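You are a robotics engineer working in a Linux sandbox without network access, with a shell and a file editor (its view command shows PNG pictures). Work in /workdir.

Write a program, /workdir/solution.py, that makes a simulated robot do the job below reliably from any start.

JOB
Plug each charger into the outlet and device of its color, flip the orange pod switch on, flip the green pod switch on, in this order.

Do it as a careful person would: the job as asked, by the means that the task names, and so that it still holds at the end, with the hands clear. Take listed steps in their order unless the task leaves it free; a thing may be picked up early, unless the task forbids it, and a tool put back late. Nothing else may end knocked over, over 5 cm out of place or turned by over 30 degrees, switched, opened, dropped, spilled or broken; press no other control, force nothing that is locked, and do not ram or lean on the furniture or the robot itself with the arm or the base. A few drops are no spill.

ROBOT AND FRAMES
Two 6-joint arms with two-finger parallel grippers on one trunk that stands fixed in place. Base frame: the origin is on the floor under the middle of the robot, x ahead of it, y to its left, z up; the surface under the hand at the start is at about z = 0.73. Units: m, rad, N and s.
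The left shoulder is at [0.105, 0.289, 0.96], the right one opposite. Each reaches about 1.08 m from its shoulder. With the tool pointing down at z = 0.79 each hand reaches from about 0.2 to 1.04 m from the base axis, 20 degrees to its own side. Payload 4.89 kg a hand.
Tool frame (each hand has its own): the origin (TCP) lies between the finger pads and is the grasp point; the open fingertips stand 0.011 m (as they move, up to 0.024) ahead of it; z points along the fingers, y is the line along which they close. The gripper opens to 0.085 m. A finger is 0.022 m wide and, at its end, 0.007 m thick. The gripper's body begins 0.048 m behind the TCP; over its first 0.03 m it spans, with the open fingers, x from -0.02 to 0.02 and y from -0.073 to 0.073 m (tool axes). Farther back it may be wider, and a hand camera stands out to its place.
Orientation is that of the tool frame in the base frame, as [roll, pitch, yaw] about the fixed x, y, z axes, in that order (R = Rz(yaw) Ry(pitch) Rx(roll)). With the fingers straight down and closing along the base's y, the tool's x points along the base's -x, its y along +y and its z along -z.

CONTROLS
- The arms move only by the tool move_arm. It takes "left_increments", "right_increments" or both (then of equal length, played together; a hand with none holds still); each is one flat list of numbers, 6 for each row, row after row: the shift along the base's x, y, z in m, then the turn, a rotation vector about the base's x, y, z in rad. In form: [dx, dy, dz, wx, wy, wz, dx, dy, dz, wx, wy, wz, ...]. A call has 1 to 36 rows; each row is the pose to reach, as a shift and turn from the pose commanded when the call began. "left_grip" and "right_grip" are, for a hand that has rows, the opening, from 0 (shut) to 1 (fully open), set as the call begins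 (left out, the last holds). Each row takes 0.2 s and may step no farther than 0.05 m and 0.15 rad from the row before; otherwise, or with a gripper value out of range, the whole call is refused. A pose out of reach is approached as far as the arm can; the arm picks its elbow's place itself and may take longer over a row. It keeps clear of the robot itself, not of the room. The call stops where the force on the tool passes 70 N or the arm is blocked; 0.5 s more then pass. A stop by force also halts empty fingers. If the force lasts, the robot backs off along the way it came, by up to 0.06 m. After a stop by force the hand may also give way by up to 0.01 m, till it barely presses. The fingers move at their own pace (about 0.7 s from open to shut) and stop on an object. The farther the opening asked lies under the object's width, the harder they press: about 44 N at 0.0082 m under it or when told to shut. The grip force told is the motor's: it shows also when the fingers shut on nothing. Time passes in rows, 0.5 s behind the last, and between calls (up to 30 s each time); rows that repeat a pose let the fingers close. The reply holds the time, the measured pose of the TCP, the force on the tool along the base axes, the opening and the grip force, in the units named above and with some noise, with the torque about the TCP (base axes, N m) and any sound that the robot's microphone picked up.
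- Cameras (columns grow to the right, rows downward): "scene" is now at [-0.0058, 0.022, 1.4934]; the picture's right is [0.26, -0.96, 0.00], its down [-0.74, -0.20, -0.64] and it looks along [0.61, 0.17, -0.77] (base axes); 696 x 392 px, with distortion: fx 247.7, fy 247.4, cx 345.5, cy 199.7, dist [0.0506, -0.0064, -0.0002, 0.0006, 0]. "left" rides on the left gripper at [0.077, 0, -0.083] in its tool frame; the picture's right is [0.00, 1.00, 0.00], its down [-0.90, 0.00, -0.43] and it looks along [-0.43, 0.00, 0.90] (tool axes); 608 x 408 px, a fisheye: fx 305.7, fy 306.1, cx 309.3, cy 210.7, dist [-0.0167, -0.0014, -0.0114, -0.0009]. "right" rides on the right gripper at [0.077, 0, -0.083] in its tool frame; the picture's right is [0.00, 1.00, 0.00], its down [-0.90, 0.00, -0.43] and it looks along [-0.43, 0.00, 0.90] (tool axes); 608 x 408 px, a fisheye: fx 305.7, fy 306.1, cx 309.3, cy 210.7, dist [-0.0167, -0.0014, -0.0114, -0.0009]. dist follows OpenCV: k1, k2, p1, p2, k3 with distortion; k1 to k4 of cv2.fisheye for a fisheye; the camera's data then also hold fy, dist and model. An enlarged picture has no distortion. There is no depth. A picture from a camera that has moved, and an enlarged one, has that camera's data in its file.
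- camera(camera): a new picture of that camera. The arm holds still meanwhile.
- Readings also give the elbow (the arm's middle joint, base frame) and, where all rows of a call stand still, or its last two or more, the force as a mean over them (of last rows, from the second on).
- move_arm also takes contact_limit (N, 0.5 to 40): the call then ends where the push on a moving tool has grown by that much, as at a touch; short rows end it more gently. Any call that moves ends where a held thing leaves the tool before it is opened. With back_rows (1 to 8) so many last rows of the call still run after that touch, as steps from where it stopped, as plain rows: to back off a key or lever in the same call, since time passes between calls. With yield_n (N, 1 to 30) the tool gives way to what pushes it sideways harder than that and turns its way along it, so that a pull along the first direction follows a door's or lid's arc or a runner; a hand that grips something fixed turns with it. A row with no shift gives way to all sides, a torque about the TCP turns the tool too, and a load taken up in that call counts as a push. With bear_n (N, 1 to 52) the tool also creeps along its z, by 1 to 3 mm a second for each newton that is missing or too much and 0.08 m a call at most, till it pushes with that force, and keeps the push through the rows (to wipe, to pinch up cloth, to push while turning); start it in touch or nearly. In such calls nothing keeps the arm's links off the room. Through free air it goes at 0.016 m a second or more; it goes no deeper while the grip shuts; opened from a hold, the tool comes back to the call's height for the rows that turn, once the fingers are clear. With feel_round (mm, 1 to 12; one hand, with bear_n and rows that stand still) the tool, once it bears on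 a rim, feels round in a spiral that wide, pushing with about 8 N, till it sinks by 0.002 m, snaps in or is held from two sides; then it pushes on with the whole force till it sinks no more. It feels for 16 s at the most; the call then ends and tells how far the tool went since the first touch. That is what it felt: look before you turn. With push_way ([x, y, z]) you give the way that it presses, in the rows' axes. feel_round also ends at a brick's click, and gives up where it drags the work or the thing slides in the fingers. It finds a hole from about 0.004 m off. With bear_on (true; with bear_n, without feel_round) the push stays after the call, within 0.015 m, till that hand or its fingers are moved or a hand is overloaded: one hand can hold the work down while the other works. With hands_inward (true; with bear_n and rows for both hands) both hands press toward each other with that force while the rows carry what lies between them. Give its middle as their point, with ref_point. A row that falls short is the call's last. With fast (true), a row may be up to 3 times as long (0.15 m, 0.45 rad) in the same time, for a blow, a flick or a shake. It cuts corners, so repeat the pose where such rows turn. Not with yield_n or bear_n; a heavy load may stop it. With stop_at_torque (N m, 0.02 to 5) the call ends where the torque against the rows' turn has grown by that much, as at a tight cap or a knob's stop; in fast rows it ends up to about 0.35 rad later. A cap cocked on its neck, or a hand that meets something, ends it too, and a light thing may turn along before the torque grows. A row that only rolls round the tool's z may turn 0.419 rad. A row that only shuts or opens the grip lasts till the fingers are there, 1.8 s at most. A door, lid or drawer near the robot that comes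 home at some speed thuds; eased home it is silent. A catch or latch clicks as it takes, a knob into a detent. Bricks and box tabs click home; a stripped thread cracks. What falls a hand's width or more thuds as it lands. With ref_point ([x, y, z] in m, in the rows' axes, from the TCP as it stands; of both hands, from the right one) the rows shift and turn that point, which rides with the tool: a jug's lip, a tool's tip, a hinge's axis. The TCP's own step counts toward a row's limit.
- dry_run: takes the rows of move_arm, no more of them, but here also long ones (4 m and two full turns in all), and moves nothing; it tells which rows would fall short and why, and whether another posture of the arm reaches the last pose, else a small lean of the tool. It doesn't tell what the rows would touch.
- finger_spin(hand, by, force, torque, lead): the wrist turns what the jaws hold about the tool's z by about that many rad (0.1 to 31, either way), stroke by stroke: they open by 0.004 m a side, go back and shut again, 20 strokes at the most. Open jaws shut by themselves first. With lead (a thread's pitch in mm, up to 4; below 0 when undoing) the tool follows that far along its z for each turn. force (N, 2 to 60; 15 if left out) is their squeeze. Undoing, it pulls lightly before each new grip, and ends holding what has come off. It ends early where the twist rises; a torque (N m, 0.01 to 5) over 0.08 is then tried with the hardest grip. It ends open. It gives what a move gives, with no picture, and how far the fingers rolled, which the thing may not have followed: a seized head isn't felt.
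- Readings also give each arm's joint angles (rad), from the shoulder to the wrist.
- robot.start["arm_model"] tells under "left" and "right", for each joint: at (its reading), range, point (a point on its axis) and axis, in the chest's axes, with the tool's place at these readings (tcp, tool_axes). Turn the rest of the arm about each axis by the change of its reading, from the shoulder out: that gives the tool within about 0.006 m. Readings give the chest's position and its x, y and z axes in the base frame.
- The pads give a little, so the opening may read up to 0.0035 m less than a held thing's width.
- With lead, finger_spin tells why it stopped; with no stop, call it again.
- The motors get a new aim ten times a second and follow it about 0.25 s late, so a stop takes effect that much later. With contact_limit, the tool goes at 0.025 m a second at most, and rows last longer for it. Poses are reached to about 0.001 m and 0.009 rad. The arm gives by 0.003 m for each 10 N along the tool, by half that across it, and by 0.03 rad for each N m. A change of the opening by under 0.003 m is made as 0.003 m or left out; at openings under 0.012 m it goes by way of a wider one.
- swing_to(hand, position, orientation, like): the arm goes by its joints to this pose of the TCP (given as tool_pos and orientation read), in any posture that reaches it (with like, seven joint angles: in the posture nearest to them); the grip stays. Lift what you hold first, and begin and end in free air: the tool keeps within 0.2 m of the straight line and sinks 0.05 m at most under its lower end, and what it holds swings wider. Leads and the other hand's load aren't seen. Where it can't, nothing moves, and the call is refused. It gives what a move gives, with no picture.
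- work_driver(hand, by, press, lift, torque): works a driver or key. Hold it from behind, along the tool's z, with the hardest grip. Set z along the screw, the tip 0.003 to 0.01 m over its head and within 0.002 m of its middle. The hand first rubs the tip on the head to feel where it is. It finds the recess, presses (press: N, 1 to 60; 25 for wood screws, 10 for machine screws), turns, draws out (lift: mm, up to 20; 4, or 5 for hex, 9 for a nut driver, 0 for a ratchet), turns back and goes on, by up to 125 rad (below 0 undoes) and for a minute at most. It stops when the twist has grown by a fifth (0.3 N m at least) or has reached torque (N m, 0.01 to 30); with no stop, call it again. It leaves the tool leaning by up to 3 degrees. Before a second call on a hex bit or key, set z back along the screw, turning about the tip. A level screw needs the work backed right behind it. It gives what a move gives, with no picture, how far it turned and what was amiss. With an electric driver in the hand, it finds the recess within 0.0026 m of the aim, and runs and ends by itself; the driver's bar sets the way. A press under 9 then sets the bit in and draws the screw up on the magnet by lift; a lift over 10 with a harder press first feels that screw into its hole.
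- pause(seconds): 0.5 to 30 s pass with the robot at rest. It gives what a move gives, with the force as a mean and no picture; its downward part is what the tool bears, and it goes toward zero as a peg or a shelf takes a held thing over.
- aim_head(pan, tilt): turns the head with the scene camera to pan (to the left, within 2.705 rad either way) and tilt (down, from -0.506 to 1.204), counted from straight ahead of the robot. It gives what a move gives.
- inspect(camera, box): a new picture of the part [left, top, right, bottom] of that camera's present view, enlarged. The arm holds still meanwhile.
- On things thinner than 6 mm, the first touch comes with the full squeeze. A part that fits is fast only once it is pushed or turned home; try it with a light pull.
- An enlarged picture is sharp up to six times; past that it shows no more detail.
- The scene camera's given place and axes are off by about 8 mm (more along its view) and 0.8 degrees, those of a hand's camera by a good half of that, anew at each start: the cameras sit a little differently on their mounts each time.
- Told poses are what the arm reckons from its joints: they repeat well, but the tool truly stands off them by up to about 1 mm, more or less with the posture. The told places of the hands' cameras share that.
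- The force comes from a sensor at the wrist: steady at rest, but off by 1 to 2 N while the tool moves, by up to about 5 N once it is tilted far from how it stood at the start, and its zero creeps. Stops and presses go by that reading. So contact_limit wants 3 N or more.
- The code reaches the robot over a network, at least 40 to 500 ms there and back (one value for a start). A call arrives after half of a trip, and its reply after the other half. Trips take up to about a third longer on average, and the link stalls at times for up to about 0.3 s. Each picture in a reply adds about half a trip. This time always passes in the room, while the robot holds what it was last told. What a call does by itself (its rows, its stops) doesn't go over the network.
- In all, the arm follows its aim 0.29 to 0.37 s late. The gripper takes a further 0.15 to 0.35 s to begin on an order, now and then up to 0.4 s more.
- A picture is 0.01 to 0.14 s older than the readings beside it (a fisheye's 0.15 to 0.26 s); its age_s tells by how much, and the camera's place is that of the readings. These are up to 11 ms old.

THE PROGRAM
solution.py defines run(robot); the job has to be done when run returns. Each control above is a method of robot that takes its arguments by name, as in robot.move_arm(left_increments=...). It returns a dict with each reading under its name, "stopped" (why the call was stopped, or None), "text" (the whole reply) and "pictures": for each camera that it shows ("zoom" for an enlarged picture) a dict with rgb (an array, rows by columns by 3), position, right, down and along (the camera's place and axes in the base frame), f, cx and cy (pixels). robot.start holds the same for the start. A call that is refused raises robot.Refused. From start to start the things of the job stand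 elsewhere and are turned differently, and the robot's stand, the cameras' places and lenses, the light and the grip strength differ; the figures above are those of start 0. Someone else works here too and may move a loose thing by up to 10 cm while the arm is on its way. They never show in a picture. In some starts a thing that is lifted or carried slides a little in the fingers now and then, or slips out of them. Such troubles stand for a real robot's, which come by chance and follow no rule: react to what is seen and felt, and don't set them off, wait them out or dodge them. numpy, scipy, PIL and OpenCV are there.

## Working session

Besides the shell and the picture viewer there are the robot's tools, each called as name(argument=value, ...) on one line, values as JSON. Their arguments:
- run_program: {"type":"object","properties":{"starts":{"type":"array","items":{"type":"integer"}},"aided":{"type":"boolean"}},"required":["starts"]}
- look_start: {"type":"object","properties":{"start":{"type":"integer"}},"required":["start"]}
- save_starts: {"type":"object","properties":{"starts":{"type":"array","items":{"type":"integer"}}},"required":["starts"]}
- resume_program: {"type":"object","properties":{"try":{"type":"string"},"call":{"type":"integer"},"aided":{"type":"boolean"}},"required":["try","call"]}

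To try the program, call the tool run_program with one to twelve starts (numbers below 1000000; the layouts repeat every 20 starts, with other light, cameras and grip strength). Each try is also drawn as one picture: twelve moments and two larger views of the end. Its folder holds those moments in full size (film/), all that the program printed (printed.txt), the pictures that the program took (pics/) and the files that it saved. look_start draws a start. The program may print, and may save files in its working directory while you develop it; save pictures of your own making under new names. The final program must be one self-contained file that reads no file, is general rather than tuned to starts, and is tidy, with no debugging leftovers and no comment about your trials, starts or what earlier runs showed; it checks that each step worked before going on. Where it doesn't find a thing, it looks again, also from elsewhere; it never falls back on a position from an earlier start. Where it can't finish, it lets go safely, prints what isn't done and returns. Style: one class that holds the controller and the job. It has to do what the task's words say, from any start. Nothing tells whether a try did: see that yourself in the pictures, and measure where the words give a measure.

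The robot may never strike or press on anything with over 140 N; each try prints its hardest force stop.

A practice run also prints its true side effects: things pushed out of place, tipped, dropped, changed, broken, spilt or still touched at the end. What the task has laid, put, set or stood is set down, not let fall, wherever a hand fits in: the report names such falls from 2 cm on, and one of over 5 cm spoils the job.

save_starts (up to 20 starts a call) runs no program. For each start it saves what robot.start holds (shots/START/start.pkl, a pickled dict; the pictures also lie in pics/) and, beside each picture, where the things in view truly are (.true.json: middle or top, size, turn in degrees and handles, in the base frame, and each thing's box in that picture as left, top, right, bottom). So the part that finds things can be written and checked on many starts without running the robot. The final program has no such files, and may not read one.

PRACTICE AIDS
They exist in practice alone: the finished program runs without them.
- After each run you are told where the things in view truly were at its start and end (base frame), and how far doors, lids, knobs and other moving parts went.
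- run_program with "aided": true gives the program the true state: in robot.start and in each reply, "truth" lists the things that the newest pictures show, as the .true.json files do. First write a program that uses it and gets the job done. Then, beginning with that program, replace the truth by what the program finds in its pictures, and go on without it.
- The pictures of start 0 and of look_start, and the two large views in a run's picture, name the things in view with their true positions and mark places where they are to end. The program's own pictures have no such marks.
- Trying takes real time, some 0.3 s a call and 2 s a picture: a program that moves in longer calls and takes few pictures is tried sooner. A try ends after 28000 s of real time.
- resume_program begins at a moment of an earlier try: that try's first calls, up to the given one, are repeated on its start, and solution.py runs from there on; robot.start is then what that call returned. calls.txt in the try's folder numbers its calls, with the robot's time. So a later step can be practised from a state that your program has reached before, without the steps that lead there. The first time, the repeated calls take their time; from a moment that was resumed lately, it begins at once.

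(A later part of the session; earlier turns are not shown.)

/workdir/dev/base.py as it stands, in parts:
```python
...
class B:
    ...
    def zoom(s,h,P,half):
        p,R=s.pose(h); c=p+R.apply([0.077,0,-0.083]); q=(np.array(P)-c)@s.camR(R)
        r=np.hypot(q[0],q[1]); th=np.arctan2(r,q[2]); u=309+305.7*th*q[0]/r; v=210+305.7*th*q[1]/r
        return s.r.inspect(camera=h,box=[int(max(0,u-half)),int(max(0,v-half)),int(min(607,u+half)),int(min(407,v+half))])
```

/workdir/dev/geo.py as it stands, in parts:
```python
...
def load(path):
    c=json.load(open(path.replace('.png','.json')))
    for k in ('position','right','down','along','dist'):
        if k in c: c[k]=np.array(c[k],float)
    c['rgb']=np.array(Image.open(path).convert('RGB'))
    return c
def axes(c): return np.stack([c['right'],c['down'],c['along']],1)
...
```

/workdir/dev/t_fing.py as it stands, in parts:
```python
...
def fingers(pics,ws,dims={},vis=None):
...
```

View /workdir/v/a.png

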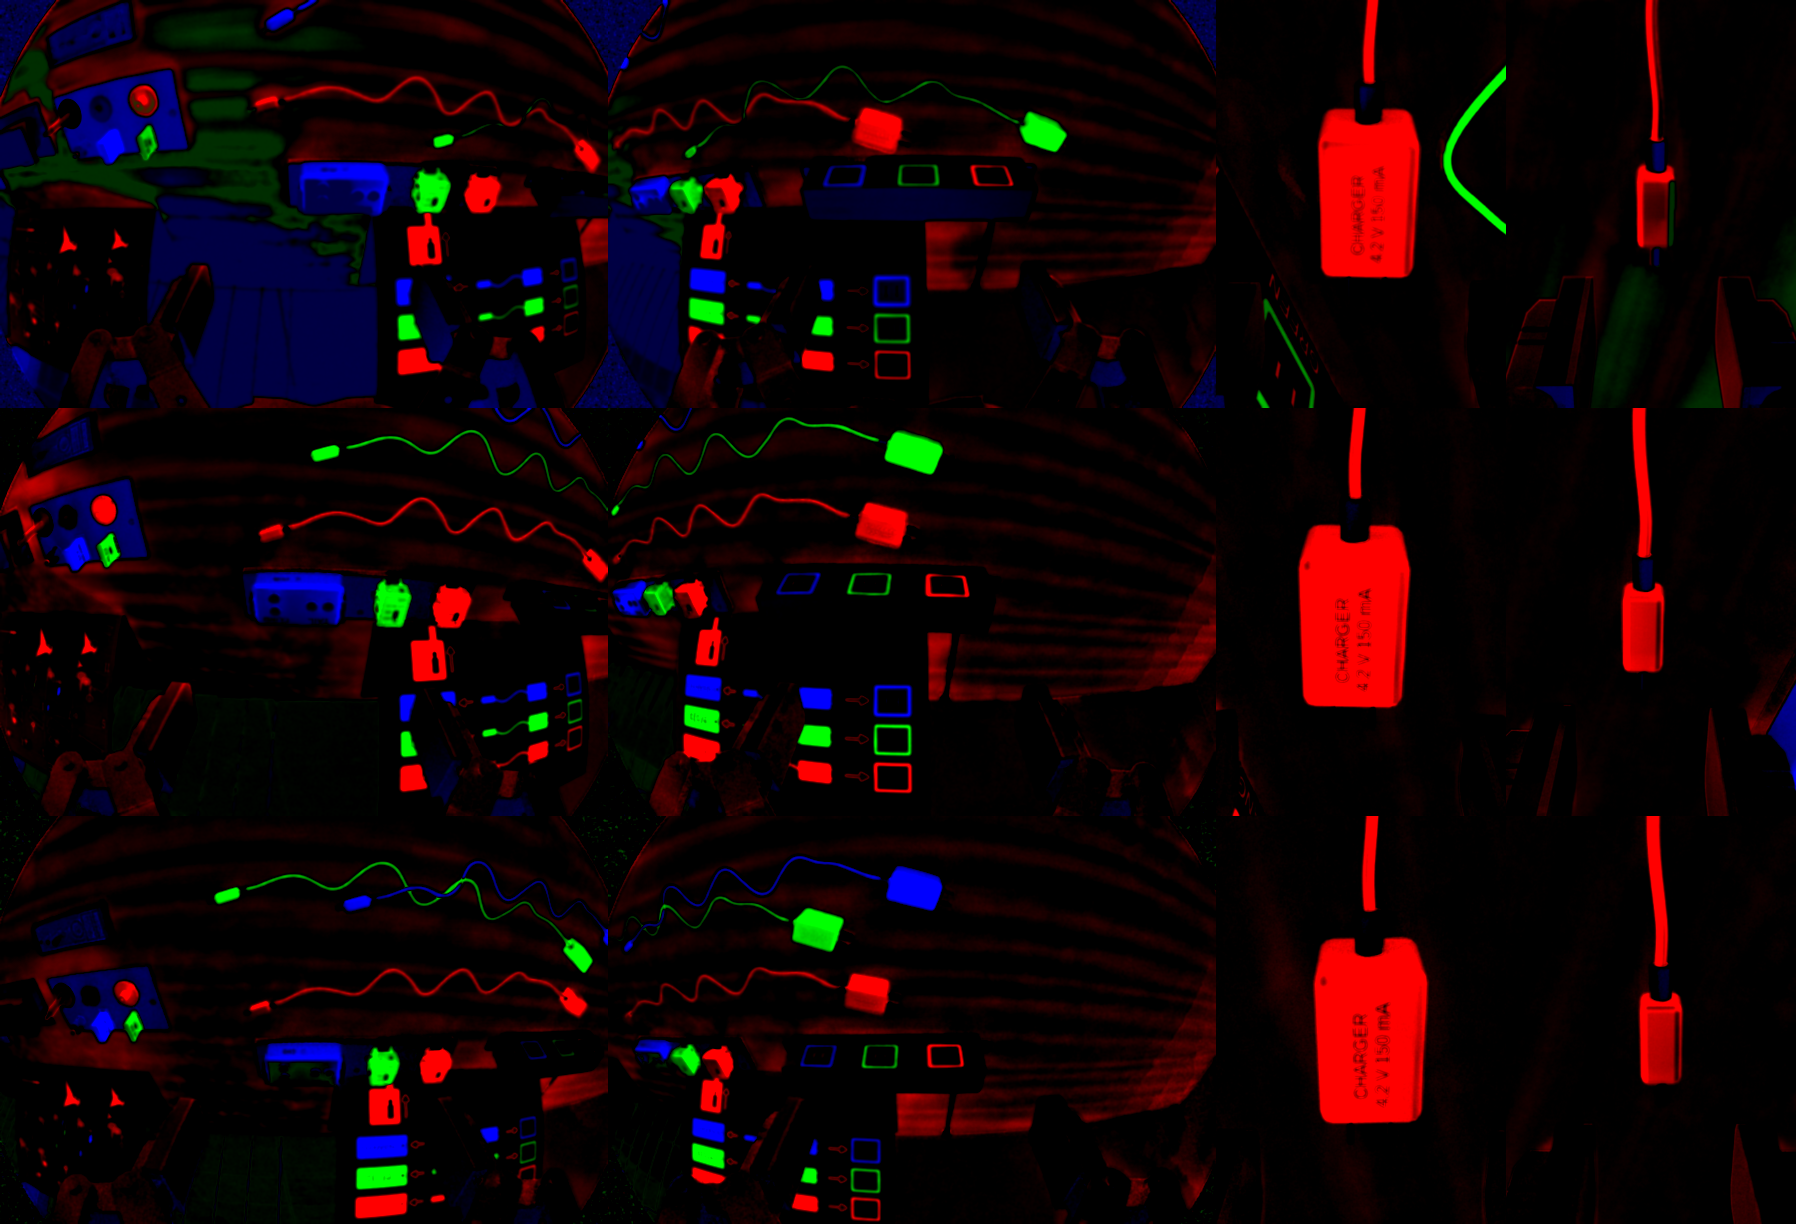

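```bash
mkdir -p /workdir/src; cd /workdir/src; cat > a_head.py <<'E'
"""Plugs each charger into the outlet and the device of its colour, then switches both pods on.

The left arm does the work, guided by its own camera. Poses are 4 x 4 matrices in the base
frame. The hand's frame sits at the TCP with z up the fingers, y along the closing line and x
away from the camera. A part's frame sits in the middle of its body with x along its prongs, so
a hand that holds a part squarely has the part's axes.
"""
import itertools
from types import SimpleNamespace

import cv2
import numpy as np
from scipy.spatial.transform import Rotation


class ChargingJob:
    COLOURS = ('orange', 'green', 'blue')
    SWITCHES = ('orange', 'green')

    # The two ends of a lead: the body's size and edge radius, the prongs' length and the black
    # sleeve through which the lead leaves the body.
    SHAPES = {
        'charger': SimpleNamespace(size=np.array([0.048, 0.030, 0.034]), radius=0.004,
                                   prongs=0.016, sleeve=0.012, sleeve_radius=0.004),
        'plug': SimpleNamespace(size=np.array([0.026, 0.012, 0.012]), radius=0.0025,
                                prongs=0.009, sleeve=0.010, sleeve_radius=0.003),
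    }
    OUTLET_HEIGHT = 0.042
    OUTLET_FRAME = np.array([0.046, 0.040])

    TOOL_TO_HAND = np.diag([-1.0, 1.0, -1.0])
    CAMERA_PLACE = np.array([-0.0769, 0.0, 0.0826])
    CAMERA_AXES = np.array([[0.0, 0.9026, 0.4305], [1.0, 0.0, 0.0], [0.0, 0.4305, -0.9026]])
    FULL_OPENING = 0.085

    def __init__(self, robot):
        self.robot = robot
        self.reading = robot.start
        self.aim = self.measured()
        self.mount_error = np.zeros(6)
        self.cast = np.zeros(2)
        self.table = 0.73

    # ------------------------------------------------------------------ geometry

    @staticmethod
    def pose(position=(0, 0, 0), yaw=0.0, pitch=0.0, roll=0.0):
        pose = np.eye(4)
        pose[:3, :3] = Rotation.from_euler('xyz', [roll, pitch, yaw]).as_matrix()
        pose[:3, 3] = position
        return pose

    @staticmethod
    def apply(pose, points):
        return np.asarray(points) @ pose[:3, :3].T + pose[:3, 3]

    @staticmethod
    def yaw_of(pose):
        return float(np.arctan2(-pose[0, 1], pose[1, 1]))

    @staticmethod
    def grid(*axes):
        return np.stack(np.meshgrid(*axes, indexing='ij'), -1)

    @staticmethod
    def fingertip(opening):
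        """How far the fingertips stand below the TCP at this opening."""
        link = 0.0574
        return 0.024 - link + np.sqrt(link ** 2 - ((opening - 0.0115) / 2) ** 2)

    @staticmethod
    def rounded_box(size, radius):
        turns = np.linspace(0, np.pi / 2, 6)
        corner = np.array([[np.cos(a) * np.cos(b), np.sin(a) * np.cos(b), np.sin(b)]
                           for a in turns for b in turns])
        corner = np.asarray(size) / 2 - radius + radius * corner
        return np.concatenate([corner * signs for signs in itertools.product((-1, 1), repeat=3)])

    @staticmethod
    def rod(start, end, radius):
        turns = np.linspace(0, 2 * np.pi, 32, endpoint=False)
        return np.array([[x, radius * np.cos(a), radius * np.sin(a)] for x in (start, end) for a in turns])

    def finger_pad(self, opening, side):
        turns = np.linspace(0, np.pi / 2, 7)
        section = np.r_[0.005 * np.c_[np.cos(turns), 1 - np.sin(turns)] + [0.006, 0], [[0.011, 0.038]]]
        return np.array([[end * x, side * (opening / 2 + y), z - self.fingertip(opening)]
                         for x, z in section for end in (-1, 1) for y in (0, 0.0065)])

E
cat > b_cam.py <<'E'
    # ------------------------------------------------------------------ pictures

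    def mount(self, error):
        """The camera's pose in the hand's frame."""
        mount = self.pose(self.CAMERA_PLACE + error[:3])
        mount[:3, :3] = Rotation.from_rotvec(error[3:]).as_matrix() @ self.CAMERA_AXES
        return mount

    def shot_of(self, picture):
        told = self.pose(picture['position'])
        told[:3, :3] = np.stack([picture['right'], picture['down'], picture['along']], 1)
        hand = told @ np.linalg.inv(self.mount(np.zeros(6)))
        return SimpleNamespace(
            rgb=np.asarray(picture['rgb'], np.float32), hand=hand, maps=None,
            camera=hand @ self.mount(self.mount_error), lens=picture.get('dist'),
            focal=np.array([picture['f'], picture.get('fy', picture['f'])]),
            centre=np.array([picture['cx'], picture['cy']]))

    @staticmethod
    def project(shot, points):
        local = (np.asarray(points) - shot.camera[:3, 3]) @ shot.camera[:3, :3]
        across, depth = local[..., :2], local[..., 2:]
        if shot.lens is None:
            return across / np.maximum(depth, 1e-4) * shot.focal + shot.centre
        radius = np.linalg.norm(across, axis=-1, keepdims=True) + 1e-12
        angle = np.minimum(np.arctan2(radius, depth), 1.3)
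        angle = angle * np.polyval([*shot.lens[::-1], 1], angle ** 2)
        return across / radius * angle * shot.focal + shot.centre

    @staticmethod
    def sample(image, pixels):
        """The image's values at these pixels, zero outside of it."""
        flat = np.asarray(pixels, np.float32).reshape(-1, 2)
        rows = np.resize(flat, (len(flat) // 1024 + 1, 1024, 2))
        values = cv2.remap(image, rows, None, cv2.INTER_LINEAR)
        return values.reshape(-1, *image.shape[2:])[:len(flat)].reshape(pixels.shape[:-1] + image.shape[2:])

    def seen(self, shot, name, points):
        """The values of one of the shot's maps at points of the room."""
        return self.sample(self.maps(shot)[name], self.project(shot, points))

    @staticmethod
    def chroma(shot):
        log = np.log(cv2.GaussianBlur(shot.rgb, (0, 0), 0.8) + 8)
        return log[..., 0] - log[..., 1], log[..., 1] - log[..., 2]

    def balance_colours(self, shots):
        """Takes the camera's colour cast from the wood of the table."""
        wood = []
        for shot in shots:
            red, yellow = (part[:200] for part in self.chroma(shot))
            level = shot.rgb[:200, :, 0]
            chosen = (level > 70) & (level < 245) & (red > 0.05) & (red + yellow > 0.2)
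            wood.append(np.c_[red[chosen], yellow[chosen]])
        wood = np.concatenate(wood)
        if len(wood) > 1000:
            self.cast = np.median(wood, 0) - [0.2, 0.28]

    def maps(self, shot):
        """Images that are about 1 where the shot shows a colour or black, and 0 on the table."""
        if shot.maps is None:
            red, yellow = (part - cast for part, cast in zip(self.chroma(shot), self.cast))
            level = cv2.GaussianBlur(shot.rgb.max(2), (0, 0), 0.8)
            warmth = (red + yellow) / 1.23 - np.maximum(abs(red - 0.7 * yellow) - 0.3, 0)
            wood = ((warmth > 0.2) & (warmth < 0.55) & (level > 50)) | (level > 250)
            lit = np.clip((level - 15) / 25, 0, 1)

            def background(image, default):
                small = cv2.resize(np.where(wood, image, default).astype(np.float32), None,
                                   fx=0.125, fy=0.125, interpolation=cv2.INTER_AREA)
                small = cv2.medianBlur(np.clip(small, 0, 255).astype(np.uint8), 11)
                return cv2.resize(small, level.shape[::-1]).astype(np.float32)

            wood_warmth = np.clip(background(255 * warmth, 100) / 255, 0.15, 0.5)
            wood_level = background(level, np.median(level[wood]) if wood.any() else 128)
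            shot.maps = {
                'orange': np.clip((warmth - wood_warmth) / 0.4 - 0.15, 0, 1) * lit,
                'green': np.clip(np.minimum(-red, yellow) / 0.3 - 0.1, 0, 1) * lit,
                'blue': np.clip(np.minimum(-yellow, -red - yellow) / 0.3 - 0.1, 0, 1) * lit,
                'black': np.clip((0.8 - level / wood_level) / 0.4, 0, 1),
                'wood': np.clip(warmth / 0.2, level > 235, 1) * np.clip(2.5 * level / wood_level - 0.75, 0, 1),
                'level': level,
            }
            shot.maps = {name: image.astype(np.float32) for name, image in shot.maps.items()}
        return shot.maps

    # ------------------------------------------------------------------ fitting outlines

    def outline(self, shot, solid, spacing=6.0):
        """Points along the outline of a convex solid in a shot, and their outward normals."""
        pixels = self.project(shot, solid)
        first = cv2.convexHull(pixels.astype(np.float32), returnPoints=False)[:, 0]
        second = np.roll(first, -1)
        sides = pixels[second] - pixels[first]
        lengths = np.linalg.norm(sides, axis=1)
        walked = np.r_[0, np.cumsum(lengths)]
        stops = np.linspace(0, walked[-1], int(np.clip(walked[-1] / spacing, 16, 240)), endpoint=False)
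        side = np.searchsorted(walked, stops, 'right') - 1
        share = ((stops - walked[side]) / lengths[side])[:, None]
        points = solid[first[side]] * (1 - share) + solid[second[side]] * share
        return points, sides[side][:, ::-1] * [1, -1] / lengths[side, None]

    def edges(self, image, pixels, normals, reach):
        """Where the image falls most steeply along each normal, and how steeply."""
        steps = np.arange(-reach - 2, reach + 3.0)
        lines = pixels[:, None] + steps[:, None] * normals[:, None]
        along = normals[:, None, ::-1] * [1, -1]
        profiles = np.mean([self.sample(image, lines + k * along) for k in range(-2, 3)], 0)
        fall = -np.gradient(cv2.GaussianBlur(profiles, (0, 1), max(0.8, reach / 12)), axis=1)
        best = np.argmax((fall * np.exp(-0.5 * (steps / reach) ** 2))[:, 2:-2], 1) + 2
        before, peak, after = (fall[np.arange(len(best)), best + k] for k in (-1, 0, 1))
        between = (before - after) / np.minimum(2 * (before - 2 * peak + after), -1e-9)
        return steps[best] + np.clip(between, -1, 1), peak

    def fit(self, outlines, place, spread, reaches):
        """Moves a model until its outlines lie on the edges in the shots.

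        place(values) gives the model's pose and spread says how far each value may be from zero.
        outlines lists (shot, image, solid, keep): a solid of the model, an image in which it is
        brighter than its surroundings, and keep(points, normals), which picks the visible part of
        its outline. Returns the values and the share of the outline that found its edge.
        """
        values, spread = np.zeros(len(spread)), np.asarray(spread, float)
        for reach in reaches:
            pose, marks = place(values), []
            for shot, image, solid, keep in outlines:
                points, normals = self.outline(shot, self.apply(pose, solid))
                pixels = self.project(shot, points)
                points = self.apply(np.linalg.inv(pose), points)
                chosen = ((pixels > 3) & (pixels < np.array(image.shape[::-1]) - 4)).all(1) & keep(points, normals)
                if chosen.sum() < 4:
                    continue
                points, normals, pixels = points[chosen], normals[chosen], pixels[chosen]
                offsets, steepness = self.edges(image, pixels, normals, reach)
                weights = np.clip(steepness / max(0.6 * np.percentile(steepness, 75), 1e-6), 0, 1)
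                marks.append((shot, points, normals, pixels + offsets[:, None] * normals, weights))
            if not marks:
                return values, 0.0

            def misses(trial):
                pose = place(trial)
                return np.concatenate([((self.project(shot, self.apply(pose, points)) - found) * normals).sum(1)
                                       for shot, points, normals, found, _ in marks])

            weights = np.concatenate([mark[-1] for mark in marks])
            for round_ in range(4):
                miss = misses(values)
                slopes = np.stack([(misses(values + 1e-5 * unit) - miss) / 1e-5 for unit in np.eye(len(values))], 1)
                scale = max(reach / (2 + 2 * round_), 0.7)
                trust = weights / (1 + (miss / scale) ** 2) / (3 * scale) ** 2
                values = values - np.linalg.solve(slopes.T @ (trust[:, None] * slopes) + np.diag(spread ** -2),
                                                  slopes.T @ (trust * miss) + values / spread ** 2)
        return values, float(np.mean((abs(misses(values)) < 2) & (weights > 0.3)))

    def fit_fingers(self, shots, openings):
        """The error of the camera's mount, from the finger pads' outlines in shots of one hand pose."""
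        outlines = []
        for shot, opening in zip(shots, openings):
            view = SimpleNamespace(**{**vars(shot), 'camera': np.eye(4)})
            for side in (-1, 1):
                def clear(_, normals, side=side):
                    return (normals[:, 0] * side < -0.3) | (normals[:, 1] < -0.9)
                outlines.append((view, -shot.rgb[..., 0], self.finger_pad(opening, side), clear))
        return self.fit(outlines, lambda error: np.linalg.inv(self.mount(error)),
                        [0.004] * 3 + [0.006] * 3, (70, 50, 30, 15, 8, 4, 3))

E
cat > c_find.py <<'E'
    # ------------------------------------------------------------------ finding things

    @staticmethod
    def peaks(scores, gap, count):
        """The indices of the highest local maxima of a score image, best first."""
        tops = (scores >= cv2.dilate(scores, np.ones((gap, gap), np.uint8))) & (scores > 0.02)
        found = []
        for index in sorted(zip(*np.nonzero(tops)), key=lambda index: -scores[index]):
            if all(np.abs(np.subtract(index, other)).max() > gap // 2 for other in found):
                found.append(index)
                if len(found) == count:
                    break
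        return found

    def in_view(self, shot, points):
        """Whether points lie in the sharp middle of a wide shot, clear of the fingers."""
        pixels = self.project(shot, points)
        return (np.linalg.norm(pixels - shot.centre, axis=-1) < 270) & (pixels[..., 1] > 12) & (pixels[..., 1] < 268)

    def find_row(self, shots, score):
        """Three things, one of each colour, that stand in a row facing the robot.

        score(shot, colour, places) rates a grid of places on the table. Returns their rough places.
        """
        places = self.grid(np.arange(0.45, 1.0, 0.003), np.arange(-0.4, 0.9, 0.003), [self.table])[:, :, 0]
        visible = [self.in_view(shot, places + [0, 0, 0.04])
                   & (np.linalg.norm(places - shot.camera[:3, 3], axis=-1) < 0.55)
                   & (places[..., 0] > shot.camera[0, 3] + 0.1) for shot in shots]
        options = []
        for colour in self.COLOURS:
            total = sum(np.maximum(score(shot, colour, places), 0) * view for shot, view in zip(shots, visible))
            total = (total / (np.sum(visible, 0) + 0.5)).astype(np.float32)
            options.append([(total[index], places[index]) for index in self.peaks(total, 15, 5)])
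        rows = []
        for row in itertools.product(*options):
            gaps = [abs(a[1] - b[1]) for a, b in itertools.combinations(row, 2)]
            if all(0.05 < gap[1] < 0.3 and gap[0] < 0.015 + 0.15 * gap[1] for gap in gaps):
                rows.append((np.prod([rating for rating, _ in row]), [place for _, place in row]))
        return dict(zip(self.COLOURS, max(rows, key=lambda row: row[0])[1])) if rows else None

    def outlet_score(self, shot, colour, places):
        """How much a place looks like the foot of an upright frame of this colour."""
        top, middle, bottom = (self.seen(shot, colour, places + [0, 0, self.OUTLET_HEIGHT + rise])
                               for rise in (0.018, 0, -0.018))
        top, bottom = (cv2.dilate(cv2.blur(bar, (11, 1)), np.ones((3, 1), np.uint8)) for bar in (top, bottom))
        sides = cv2.dilate(cv2.blur(middle, (1, 5)), np.ones((1, 3), np.uint8))
        bars = np.sort([top, bottom, np.roll(sides, 7, 1), np.roll(sides, -7, 1)], 0)
        return (bars[0] + bars[1]) / 2 - cv2.blur(middle, (7, 3))

    def device_score(self, shot, colour, places):
        """How much a place looks like the front of a block of this colour on a black holder."""
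        low, high = (self.seen(shot, colour, places + [0, 0, rise]) for rise in (0.028, 0.042))
        block = np.roll(cv2.blur(np.minimum(low, high), (7, 7)), -3, 0)
        holder = cv2.blur(self.seen(shot, 'black', places + [0.02, 0, 0.012]), (41, 13))
        return (block - np.roll(block, 8, 0)) * np.minimum(3 * holder, 1)

    def part_size(self, kind, on_side):
        size = self.SHAPES[kind].size
        return size[[0, 2, 1]] if on_side else size

    def match_part(self, shot, colour, kind, near):
        """The best of many poses for a part lying near a place, and its rating."""
        shape = self.SHAPES[kind]
        half = shape.size / 2
        step = half[1] / 4
        inside = self.grid(np.linspace(-0.8, 0.8, 7) * half[0], np.linspace(-0.6, 0.6, 3) * half[1]).reshape(-1, 2)
        beside = self.grid(np.linspace(-0.8, 0.8, 5) * half[0], np.array([-1, 1]) * (half[1] + 0.005)).reshape(-1, 2)
        around = np.r_[beside, self.grid([half[0] + 0.005], np.array([-0.6, 0, 0.6]) * half[1])[0]]
        sleeve = np.c_[-half[0] - shape.sleeve * np.array([0.45, 0.65, 0.85]), np.zeros(3)]
        lead = np.c_[-half[0] - shape.sleeve - np.array([0.006, 0.010]), np.zeros(2)]
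        trials = self.grid(near[0] + step * np.arange(-3, 4), near[1] + step * np.arange(-3, 4),
                           np.radians(np.arange(-180, 180, 7.5))).reshape(-1, 1, 3)
        cos, sin = np.cos(trials[..., 2]), np.sin(trials[..., 2])

        def values(name, points, height):
            x = trials[..., 0] + cos * points[:, 0] - sin * points[:, 1]
            y = trials[..., 1] + sin * points[:, 0] + cos * points[:, 1]
            return self.seen(shot, name, np.stack([x, y, np.full_like(x, self.table + height)], -1))

        def filled(points):
            return np.minimum(*(values(colour, points, share * shape.size[2]) for share in (0.15, 0.85))).mean(1)

        body = filled(inside) - filled(around)
        tail = (values('black', sleeve, half[2]) * (1 - values(colour, sleeve, half[2]))).mean(1)
        tail = tail + 0.5 * values(colour, lead, 0.8 * half[2]).mean(1)
        wood = np.maximum(*(values('wood', 1.6 * beside, height) for height in (0, shape.size[2]))).mean(1)
        ratings = body * (1 + 0.5 * tail) * (0.4 + 0.6 * wood)
        x, y, yaw = trials[np.argmax(ratings), 0]
        return self.pose([x, y, self.table + half[2]], yaw), float(ratings.max())

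    def spot_part(self, shot, colour, kind, around, span):
        """Rated poses at which the shot may show the part lying, within span of a place."""
        size = self.SHAPES[kind].size
        step = size[1] / 7
        offsets = np.arange(-span, span, step)
        places = self.grid(around[0] + offsets, around[1] + offsets, [self.table])[:, :, 0]
        foot = np.minimum(*(self.seen(shot, colour, places + [0, 0, share * size[2]]) for share in (0.15, 0.85)))
        blobs = cv2.GaussianBlur(foot, (0, 0), 2.5) - cv2.GaussianBlur(foot, (0, 0), 8)
        if shot.lens is not None:
            blobs *= self.in_view(shot, places + [0, 0, size[2] / 2])
        blobs *= self.open_table(places)
        return [self.match_part(shot, colour, kind, places[index])
                for index in self.peaks(blobs, 11, 3) if blobs[index] > 0.15]

    def part_outlines(self, shot, colour, kind, on_side=False):
        """What fit needs of a part: its coloured body and its black sleeve."""
        shape = self.SHAPES[kind]
        back = -shape.size[0] / 2
        maps = self.maps(shot)

        def clear_of_sleeve(points, _):
            return (points[:, 0] > 0) | (abs(points[:, 1]) > 1.5 * shape.sleeve_radius)

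        def clear_of_body_and_lead(points, _):
            return (points[:, 0] < back - 0.6 * shape.sleeve) & (abs(points[:, 1]) > 0.7 * shape.sleeve_radius)

        return [(shot, maps[colour], self.rounded_box(self.part_size(kind, on_side), shape.radius), clear_of_sleeve),
                (shot, -maps['level'], self.rod(back - shape.sleeve, back, shape.sleeve_radius), clear_of_body_and_lead)]

    def fit_lying(self, shot, colour, kind, rough):
        """The exact pose of a part on the table, how well it fits, and whether it lies on its side."""
        results = []
        for on_side in (False, True) if kind == 'charger' else (False,):
            start = self.pose([*rough[:2, 3], self.table + self.part_size(kind, on_side)[2] / 2], self.yaw_of(rough))

            def place(values):
                return start @ self.pose([values[0], values[1], 0], values[2])

            values, quality = self.fit(self.part_outlines(shot, colour, kind, on_side), place,
                                       [0.005, 0.005, 0.2], (24, 14, 8, 4))
            results.append(SimpleNamespace(pose=place(values), quality=quality, on_side=on_side))
        return max(results, key=lambda result: result.quality)

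E
cat > /workdir/dev/tb.py <<'E'
"""offline test bed"""
import sys,glob,json,re,time; sys.path.insert(0,'/workdir/dev')
import numpy as np, cv2
from geo import load
from types import SimpleNamespace as NS
src=''.join(open(f).read() for f in sorted(glob.glob('/workdir/src/[a-y]_*.py')))
G={}; exec(compile(src,'core','exec'),G); CJ=G['ChargingJob']
def job():
    j=CJ.__new__(CJ); j.mount_error=np.zeros(6); j.cast=np.zeros(2); j.table=0.73; return j
def draw(j,shot,solids,col=(255,0,255),im=None):
    im=shot.rgb.astype(np.uint8).copy() if im is None else im
    for s in solids:
        P,_=j.outline(shot,s,4)
        for u,v in j.project(shot,P).round().astype(int):
            if 0<=v<im.shape[0] and 0<=u<im.shape[1]: im[v,u]=col
    return im
def save(ims,cols=3,out='/workdir/v/a.png',scale=1):
    h=max(i.shape[0] for i in ims); w=max(i.shape[1] for i in ims); rows=-(-len(ims)//cols); o=np.zeros((h*rows,w*cols,3),np.uint8)
    for k,i in enumerate(ims): o[k//cols*h:k//cols*h+i.shape[0],k%cols*w:k%cols*w+i.shape[1]]=i
    cv2.imwrite(out,cv2.resize(o,None,fx=scale,fy=scale,interpolation=cv2.INTER_AREA)[...,::-1])
E
cat > /workdir/dev/t1.py <<'E'
from tb import *
E={'charger':[],'plug':[]}
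for s in map(int,sys.argv[1:]):
    d=glob.glob(f'/workdir/runs/00[67]_start{s}')[0]; T=json.load(open(d+'/truth.json')); j=job()
    F=sorted(glob.glob(d+'/pics/*left.png'))[1:]; Z=sorted(glob.glob(d+'/pics/*zoom.png'))
    W=[float(m) for m in re.findall(r' w ([\d.]+)',open(d+'/printed.txt').read())][7:9]
    t0=time.time(); j.mount_error,q=j.fit_fingers([j.shot_of(load(f)) for f in Z[:2]],W)
    S=[j.shot_of(load(f)) for f in F]; j.balance_colours(S); t1=time.time()
    o=j.find_row(S,j.outlet_score); v=j.find_row(S,j.device_score); t2=time.time()
    ch=np.array(T['charging chart']['centre'][:2])
    fmt=lambda r:' '.join('%4.0f,%4.0f'%tuple((r[c][:2]-ch)*1e3) for c in j.COLOURS) if r else None
    print(s,'q %.2f'%q,'|',fmt(o),'|',fmt(v),'| chart',ch,T['charging chart']['yaw'],'t %.1f %.1f'%(t1-t0,t2-t1))
    face=o['green'][0]; j.open_table=lambda p:p[...,0]<face
    k=2; line=''
    for kind,nm in (('charger',' charger'),('plug',' charger plug')):
        for c in ('blue','green','orange'):
            t=T[c+nm]; a=np.radians(t['yaw']+90); P=np.array(t['centre'])-(0.002 if kind=='charger' else -0.0005)*np.array([np.cos(a),np.sin(a),0])
            C=sorted((x for sh in S for x in j.spot_part(sh,c,kind,sh.camera[:2,3]+[0.17,0],0.28)),key=lambda x:-x[1])
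            good=[x for x in C if np.linalg.norm(x[0][:2,3]-P[:2])<0.015]; bad=[x for x in C if np.linalg.norm(x[0][:2,3]-P[:2])>=0.015]
            line+=' %s%s %.2f/%.2f %3.0f°'%(c[0],kind[0],good[0][1] if good else 0,bad[0][1] if bad else 0,np.degrees(j.yaw_of(good[0][0])-a) if good else 0)
            z=j.shot_of(load(Z[k])); k+=1
            r=max(j.spot_part(z,c,kind,P,0.06),key=lambda x:x[1]); f=j.fit_lying(z,c,kind,r[0])
            e=(f.pose[:3,3]-P)@f.pose[:3,:3]*1e3; E[kind].append([e[0],e[1],np.degrees(j.yaw_of(f.pose)-a),f.quality,r[1],f.on_side])
    print('  ',line,'t %.1f'%(time.time()-t2))
np.set_printoptions(precision=2,suppress=True)
for k,v in E.items(): v=np.array(v); print(k,'mean',v.mean(0),'sd',v.std(0),'min',v.min(0),'max',v.max(0))
E
cd /workdir/dev; python3 t1.py 20 21 22 23 24 25 26 27 28 29
```

```text
20 q 0.94 | -130, -70 -172, 200 -169, 113 | -163, -67 -163,-148 -175,-220 | chart [0.892 0.255] -88.0 t 0.1 0.8
    bc 1.53/0.00   1° gc 1.64/0.00  -2° oc 1.42/0.00  -1° bp 1.06/0.60   3° gp 1.34/0.64   0° op 0.83/0.90   1° t 1.6
21 q 0.95 | -178, 244 -178, 151 -175,  73 | -172,-107 -172,-197 -181,-263 | chart [0.898 0.343] -89.0 t 0.1 0.8
    bc 1.53/0.25   0° gc 1.64/0.43   4° oc 1.37/0.00   1° bp 1.11/0.63   2° gp 1.57/0.66  -2° op 0.81/0.91  -4° t 1.6
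22 q 0.96 | -178, 226 -175, 133 -178,  49 | -169,-125 -169,-206 -178,-284 | chart [0.895 0.361] -87.0 t 0.1 0.8
    bc 1.49/0.35   2° gc 1.71/0.32  -4° oc 1.57/0.23   2° bp 1.22/0.64   3° gp 1.65/0.78  -3° op 0.99/0.96  -4° t 1.6
23 q 0.96 | -145, -78 -181, 192 -181, 108 | -175, -75 -175,-153 -187,-231 | chart [0.901 0.26 ] -89.0 t 0.1 0.7
    bc 1.62/0.00  -1° gc 1.60/0.25   3° oc 1.54/0.00  -4° bp 1.08/0.62   1° gp 1.59/0.64  -3° op 1.24/1.00  -3° t 1.6
24 q 0.99 | -185, 281 -182, 203 -179, 113 | -173, -67 -173,-148 -191,-244 | chart [1.001 0.3  ] -92.0 t 0.1 0.8
    bc 1.60/0.00   2° gc 1.63/0.30   0° oc 1.48/0.64   0° bp 1.35/0.67  -3° gp 1.52/0.65   2° op 0.54/0.83   1° t 1.9
25 q 0.94 | -182, 238 -176, 151 -176,  64 | -170,-113 -173,-191 -182,-269 | chart [0.899 0.298] -89.0 t 0.1 0.7
    bc 1.67/0.32   1° gc 1.71/0.23   2° oc 1.58/0.00   4° bp 1.29/0.65   2° gp 1.55/0.66  -4° op 1.16/0.94  -2° t 1.6
26 q 0.93 | -169, 270 -166, 186 -172,  99 | -160, -78 -160,-156 -172,-231 | chart [0.892 0.26 ] -89.0 t 0.1 0.7
    bc 1.64/0.37   4° gc 1.60/0.00  -4° oc 1.29/0.00  -2° bp 1.26/0.64  -1° gp 1.49/0.70  -1° op 1.28/0.88  -1° t 1.7
27 q 0.96 | -141, -63 -174, 204 -177, 117 | -171, -63 -171,-147 -183,-222 | chart [0.897 0.35 ] -88.0 t 0.1 0.8
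    bc 1.52/0.82  -3° gc 1.46/0.22   1° oc 1.29/0.00  -1° bp 1.41/0.77  -1° gp 1.33/0.62   2° op 0.75/0.90 -15° t 1.7
28 q 0.95 | None | -177,-113 -177,-194 -192,-266 | chart [1.008 0.343] -90.0 t 0.1 0.8Traceback (most recent call last):
  File "/workdir/dev/t1.py", line 13, in <module>
    face=o['green'][0]; j.open_table=lambda p:p[...,0]<face
         ~^^^^^^^^^
TypeError: 'NoneType' object is not subscriptable
```

run_program(starts=[30,31,32,33,34,35,36,37,38,39], aided=true)

```text
start 30: the program ran to its end; ended at 45 s after 29 calls; force stops 0; side effects: none; picture: runs/007_start30/film.png
truly, at the start (base frame, m): orange charger lead middle [0.672, 0.245, 0.743]; orange charger middle [0.67, 0.493, 0.747], turned -17.0 degrees; orange charger plug middle [0.685, -0.013, 0.736], turned -161.0 degrees; green charger lead middle [0.614, 0.149, 0.733]; green charger middle [0.647, 0.395, 0.747], turned -20.0 degrees; green charger plug middle [0.63, -0.087, 0.736], turned -164.0 degrees; blue charger lead middle [0.414, 0.172, 0.733]; blue charger middle [0.462, 0.403, 0.747], turned -24.0 degrees; blue charger plug middle [0.418, -0.053, 0.736], turned -168.0 degrees; yellow gear middle [0.624, -0.242, 0.752], turned -90.0 degrees; receiver module middle [0.678, -0.25, 0.755], turned -90.0 degrees; white gear middle [0.624, -0.31, 0.752], turned -90.0 degrees; battery pack middle [0.678, -0.31, 0.756], turned -90.0 degrees; drive housing middle [0.525, -0.32, 0.751], turned -90.0 degrees; red shaft gear middle [0.624, -0.378, 0.77], turned -90.0 degrees; drive motor middle [0.678, -0.37, 0.755], turned -90.0 degrees
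truly, at the end (base frame, m): orange charger lead middle [0.672, 0.245, 0.743]; orange charger middle [0.67, 0.493, 0.747], turned -17.0 degrees; orange charger plug middle [0.685, -0.013, 0.736], turned -161.0 degrees; green charger lead middle [0.614, 0.149, 0.733]; green charger middle [0.647, 0.395, 0.747], turned -20.0 degrees; green charger plug middle [0.63, -0.087, 0.736], turned -164.0 degrees; blue charger lead middle [0.414, 0.172, 0.733]; blue charger middle [0.462, 0.403, 0.747], turned -24.0 degrees; blue charger plug middle [0.418, -0.053, 0.736], turned -168.0 degrees; receiver module middle [0.678, -0.25, 0.755], turned -90.0 degrees; yellow gear middle [0.624, -0.242, 0.752], turned -90.0 degrees; battery pack middle [0.678, -0.31, 0.756], turned -90.0 degrees; white gear middle [0.624, -0.31, 0.752], turned -90.0 degrees; charging chart middle [0.897, 0.244, 0.863], turned -87.0 degrees; drive housing middle [0.525, -0.32, 0.751], turned -90.0 degrees; drive motor middle [0.678, -0.37, 0.755], turned -90.0 degrees
truly, parts that move: red mailer right inner wall turns from 90 (shut) to 0 (open) degrees: 0 at the start, 0 to 0 on the way, 0 at the end
right -> [ 0.42 -0.55  1.1 ] at [0.4194, -0.5497, 1.0997] [3.136, 0.002, 3.142] F [0.2, 0.0, 0.2] T [0.0, 0.04, -0.01] w 0.0852 None []
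left -> [0.3781 0.55   0.9935] at [0.3777, 0.5499, 0.9932] [-3.14, 0.3, -3.141] F [0.5, -0.4, 0.0] T [0.07, 0.05, 0.01] w 0.0852 None []
left -> [0.6181 0.55   0.9935] at [0.6177, 0.5498, 0.9935] [-3.14, 0.298, -3.141] F [0.4, -0.3, -0.2] T [0.03, 0.06, -0.02] w 0.0852 None []
left -> [0.6181 0.3    0.9935] at [0.6175, 0.3002, 0.9933] [3.14, 0.298, -3.14] F [0.3, 0.3, 0.5] T [-0.04, 0.05, -0.02] w 0.0852 None []
left -> [0.6181 0.05   0.9935] at [0.6174, 0.05, 0.9934] [3.14, 0.298, -3.14] F [0.4, 0.4, 0.1] T [-0.03, 0.07, -0.04] w 0.0852 None []
left -> [0.3781 0.05   0.9935] at [0.378, 0.0503, 0.9933] [3.14, 0.298, -3.14] F [0.1, 0.0, 0.3] T [0.01, 0.02, -0.01] w 0.0852 None []
left -> [0.3781 0.3    0.9935] at [0.3773, 0.2999, 0.9928] [-3.142, 0.298, -3.14] F [0.1, 0.2, 0.2] T [-0.02, 0.0, -0.03] w 0.0852 None []
left -> [0.36 0.3  0.85] at [0.3597, 0.3002, 0.8501] [3.14, 0.0, -3.14] F [-0.2, 1.1, 0.4] T [-0.16, -0.05, -0.01] w 0.0852 None []
left -> [0.36 0.3  0.85] at [0.3596, 0.3002, 0.8502] [3.14, 0.0, -3.14] F [-0.2, 0.9, 0.1] T [-0.14, -0.05, 0.0] w 0.028 None []
left -> [0.462 0.403 0.83 ] at [0.4617, 0.4033, 0.8294] [-3.14, 0.0, -1.986] F [-0.3, 0.6, 0.0] T [-0.1, -0.06, -0.01] w 0.0472 None []
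left -> [0.647 0.395 0.83 ] at [0.6467, 0.3954, 0.8296] [-3.14, -0.003, -1.92] F [-0.4, 0.8, -0.5] T [-0.1, -0.06, -0.01] w 0.0472 None []
left -> [0.67  0.493 0.83 ] at [0.6694, 0.4935, 0.8295] [3.138, -0.002, -1.866] F [0.4, 0.0, -0.7] T [0.01, 0.01, 0.01] w 0.0472 None []
left -> [ 0.418 -0.053  0.815] at [0.4173, -0.053, 0.8149] [-3.14, 0.002, 1.78] F [0.3, 0.0, -0.3] T [0.01, 0.04, 0.0] w 0.028 None []
left -> [ 0.63  -0.087  0.815] at [0.6298, -0.087, 0.8145] [-3.14, -0.002, 1.85] F [-0.7, 0.1, 0.1] T [-0.01, -0.12, -0.01] w 0.028 None []
left -> [ 0.685 -0.013  0.815] at [0.6849, -0.013, 0.8146] [-3.141, 0.0, 1.902] F [0.1, 0.7, 0.0] T [-0.12, -0.01, -0.01] w 0.028 None []

start 31: the program ran to its end; ended at 40 s after 29 calls; force stops 0; side effects: none; picture: runs/007_start31/film.png
truly, at the start (base frame, m): orange charger lead middle [0.632, 0.212, 0.733]; orange charger middle [0.669, 0.47, 0.747], turned -21.0 degrees; orange charger plug middle [0.645, -0.036, 0.736], turned -165.0 degrees; green charger lead middle [0.59, 0.34, 0.733]; green charger middle [0.636, 0.584, 0.747], turned -23.0 degrees; green charger plug middle [0.595, 0.103, 0.736], turned -167.0 degrees; blue charger lead middle [0.468, 0.222, 0.733]; blue charger middle [0.451, 0.458, 0.747], turned -8.0 degrees; blue charger plug middle [0.533, 0.007, 0.736], turned -152.0 degrees; yellow gear middle [0.624, -0.242, 0.752], turned -90.0 degrees
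truly, at the end (base frame, m): orange charger lead middle [0.632, 0.212, 0.733]; orange charger middle [0.669, 0.47, 0.747], turned -21.0 degrees; orange charger plug middle [0.645, -0.036, 0.736], turned -165.0 degrees; green charger lead middle [0.59, 0.34, 0.733]; green charger middle [0.636, 0.584, 0.747], turned -23.0 degrees; green charger plug middle [0.595, 0.103, 0.736], turned -167.0 degrees; blue charger lead middle [0.468, 0.222, 0.733]; blue charger middle [0.451, 0.458, 0.747], turned -8.0 degrees; blue charger plug middle [0.533, 0.007, 0.736], turned -152.0 degrees; yellow gear middle [0.624, -0.242, 0.752], turned -90.0 degrees; receiver module middle [0.678, -0.25, 0.755], turned -90.0 degrees; white gear middle [0.624, -0.31, 0.752], turned -90.0 degrees; battery pack middle [0.678, -0.31, 0.756], turned -90.0 degrees; drive housing middle [0.525, -0.32, 0.751], turned -90.0 degrees; drive motor middle [0.678, -0.37, 0.755], turned -90.0 degrees; red shaft gear middle [0.624, -0.378, 0.77], turned -90.0 degrees
truly, parts that move: red mailer right inner wall turns from 90 (shut) to 0 (open) degrees: 0 at the start, 0 to 0 on the way, 0 at the end
right -> [ 0.42 -0.55  1.1 ] at [0.4193, -0.5498, 1.1001] [3.138, 0.002, 3.141] F [0.0, 0.1, 0.7] T [-0.02, 0.01, 0.01] w 0.0851 None []
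left -> [0.3781 0.55   0.9935] at [0.378, 0.5498, 0.9935] [3.14, 0.302, 3.14] F [0.8, 0.7, -0.4] T [-0.09, 0.09, -0.02] w 0.0851 None []
left -> [0.6181 0.55   0.9935] at [0.6181, 0.5497, 0.9928] [-3.141, 0.3, 3.14] F [0.4, 0.8, -0.5] T [-0.11, 0.02, -0.02] w 0.0851 None []
left -> [0.6181 0.3    0.9935] at [0.6179, 0.2999, 0.9933] [3.14, 0.3, 3.14] F [0.8, 0.6, -0.3] T [-0.08, 0.1, -0.03] w 0.0851 None []
left -> [0.6181 0.05   0.9935] at [0.6179, 0.0499, 0.9938] [3.14, 0.3, 3.14] F [0.1, 1.0, -0.2] T [-0.13, 0.01, -0.03] w 0.0851 None []
left -> [0.3781 0.05   0.9935] at [0.3779, 0.0501, 0.9933] [-3.141, 0.3, 3.14] F [0.4, 1.1, -0.6] T [-0.14, 0.04, -0.04] w 0.0851 None []
left -> [0.3781 0.3    0.9935] at [0.3778, 0.2999, 0.994] [-3.141, 0.3, 3.14] F [-0.1, 0.3, -0.3] T [-0.03, -0.03, -0.01] w 0.0851 None []
left -> [0.36 0.3  0.85] at [0.3599, 0.3002, 0.8498] [-3.141, -0.002, 3.14] F [0.0, 0.7, 0.2] T [-0.08, 0.0, 0.0] w 0.0851 None []
left -> [0.36 0.3  0.85] at [0.3598, 0.3002, 0.8499] [-3.141, -0.002, 3.14] F [0.1, 0.6, 0.2] T [-0.07, 0.01, 0.0] w 0.028 None []
left -> [0.451 0.458 0.83 ] at [0.451, 0.4587, 0.8298] [3.14, 0.001, -1.711] F [-0.3, 0.0, -0.2] T [0.0, -0.05, -0.01] w 0.0467 None []
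left -> [0.636 0.584 0.83 ] at [0.6363, 0.5845, 0.8298] [3.138, 0.0, -1.97] F [0.1, -0.1, -0.1] T [0.02, 0.01, -0.01] w 0.0467 None []
left -> [0.669 0.47  0.83 ] at [0.6686, 0.4698, 0.8301] [3.138, -0.002, -1.935] F [-0.2, 0.4, -0.2] T [-0.05, -0.03, 0.0] w 0.0467 None []
left -> [0.533 0.007 0.815] at [0.5327, 0.0064, 0.8151] [3.14, 0.0, 2.06] F [0.3, 0.4, 0.5] T [-0.07, 0.03, -0.01] w 0.028 None []
left -> [0.595 0.103 0.815] at [0.595, 0.1029, 0.8149] [3.142, 0.002, 1.798] F [0.0, 0.0, -0.1] T [0.01, -0.02, -0.01] w 0.028 None []
left -> [ 0.645 -0.036  0.815] at [0.6451, -0.0364, 0.8151] [-3.14, 0.002, 1.829] F [0.3, 0.3, 0.1] T [-0.04, 0.03, 0.0] w 0.028 None []

start 32: the program ran to its end; ended at 47 s after 29 calls; force stops 0; side effects: none; picture: runs/007_start32/film.png
truly, at the start (base frame, m): orange charger lead middle [0.662, 0.301, 0.733]; orange charger middle [0.712, 0.556, 0.747], turned -24.0 degrees; orange charger plug middle [0.662, 0.052, 0.736], turned -168.0 degrees; green charger lead middle [0.639, 0.431, 0.733]; green charger middle [0.715, 0.667, 0.747], turned -31.0 degrees; green charger plug middle [0.613, 0.196, 0.736], turned -175.0 degrees; blue charger lead middle [0.5, 0.284, 0.733]; blue charger middle [0.517, 0.52, 0.747], turned -16.0 degrees; blue charger plug middle [0.533, 0.062, 0.736], turned -160.0 degrees; yellow gear middle [0.674, -0.142, 0.752], turned -90.0 degrees
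truly, at the end (base frame, m): orange charger lead middle [0.662, 0.301, 0.733]; orange charger middle [0.712, 0.556, 0.747], turned -24.0 degrees; orange charger plug middle [0.662, 0.052, 0.736], turned -168.0 degrees; green charger lead middle [0.639, 0.431, 0.733]; green charger middle [0.715, 0.667, 0.747], turned -31.0 degrees; green charger plug middle [0.613, 0.196, 0.736], turned -175.0 degrees; blue charger lead middle [0.5, 0.284, 0.733]; blue charger middle [0.517, 0.52, 0.747], turned -16.0 degrees; blue charger plug middle [0.533, 0.062, 0.736], turned -160.0 degrees; yellow gear middle [0.674, -0.142, 0.752], turned -90.0 degrees; receiver module middle [0.728, -0.15, 0.755], turned -90.0 degrees; white gear middle [0.674, -0.21, 0.752], turned -90.0 degrees; battery pack middle [0.728, -0.21, 0.756], turned -90.0 degrees; drive housing middle [0.575, -0.22, 0.751], turned -90.0 degrees; drive motor middle [0.728, -0.27, 0.755], turned -90.0 degrees; red shaft gear middle [0.674, -0.278, 0.77], turned -90.0 degrees
right -> [ 0.42 -0.55  1.1 ] at [0.4192, -0.5492, 1.1001] [3.136, 0.001, -3.138] F [0.2, 0.2, 0.5] T [-0.04, 0.04, 0.0] w 0.0851 None []
left -> [0.3781 0.55   0.9935] at [0.3781, 0.5504, 0.9935] [-3.141, 0.298, 3.141] F [-0.1, -0.7, 0.2] T [0.09, -0.01, 0.07] w 0.0851 None []
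left -> [0.6181 0.55   0.9935] at [0.6181, 0.5498, 0.9934] [-3.141, 0.298, 3.141] F [-0.3, -0.4, -0.1] T [0.02, -0.03, 0.03] w 0.0851 None []
left -> [0.6181 0.3    0.9935] at [0.6179, 0.2999, 0.994] [3.14, 0.298, 3.141] F [0.6, 0.1, 0.0] T [-0.02, 0.1, 0.02] w 0.0851 None []
left -> [0.6181 0.05   0.9935] at [0.6177, 0.0506, 0.9935] [3.14, 0.298, 3.141] F [0.1, 0.4, -0.4] T [-0.07, 0.04, 0.01] w 0.0851 None []
left -> [0.3781 0.05   0.9935] at [0.3779, 0.0503, 0.994] [3.14, 0.298, 3.141] F [0.1, -0.2, 0.3] T [0.02, 0.03, 0.03] w 0.0851 None []
left -> [0.3781 0.3    0.9935] at [0.3778, 0.3, 0.9939] [-3.141, 0.298, 3.141] F [-0.1, -0.5, 0.0] T [0.05, 0.0, 0.03] w 0.0851 None []
left -> [0.36 0.3  0.85] at [0.3596, 0.3003, 0.8501] [-3.141, 0.0, 3.142] F [0.2, -0.5, 0.3] T [0.06, 0.03, 0.01] w 0.0851 None []
left -> [0.36 0.3  0.85] at [0.3596, 0.3003, 0.8502] [-3.141, 0.0, 3.142] F [0.1, -0.5, 0.3] T [0.07, 0.03, 0.01] w 0.0279 None []
left -> [0.517 0.52  0.83 ] at [0.5167, 0.5204, 0.8299] [3.14, -0.005, -1.851] F [-0.2, -0.6, 0.6] T [0.09, -0.04, 0.0] w 0.0467 None []
left -> [0.715 0.667 0.83 ] at [0.7146, 0.6674, 0.8299] [-3.14, -0.002, -2.112] F [-0.2, -0.8, -0.1] T [0.1, -0.03, 0.01] w 0.0467 None []
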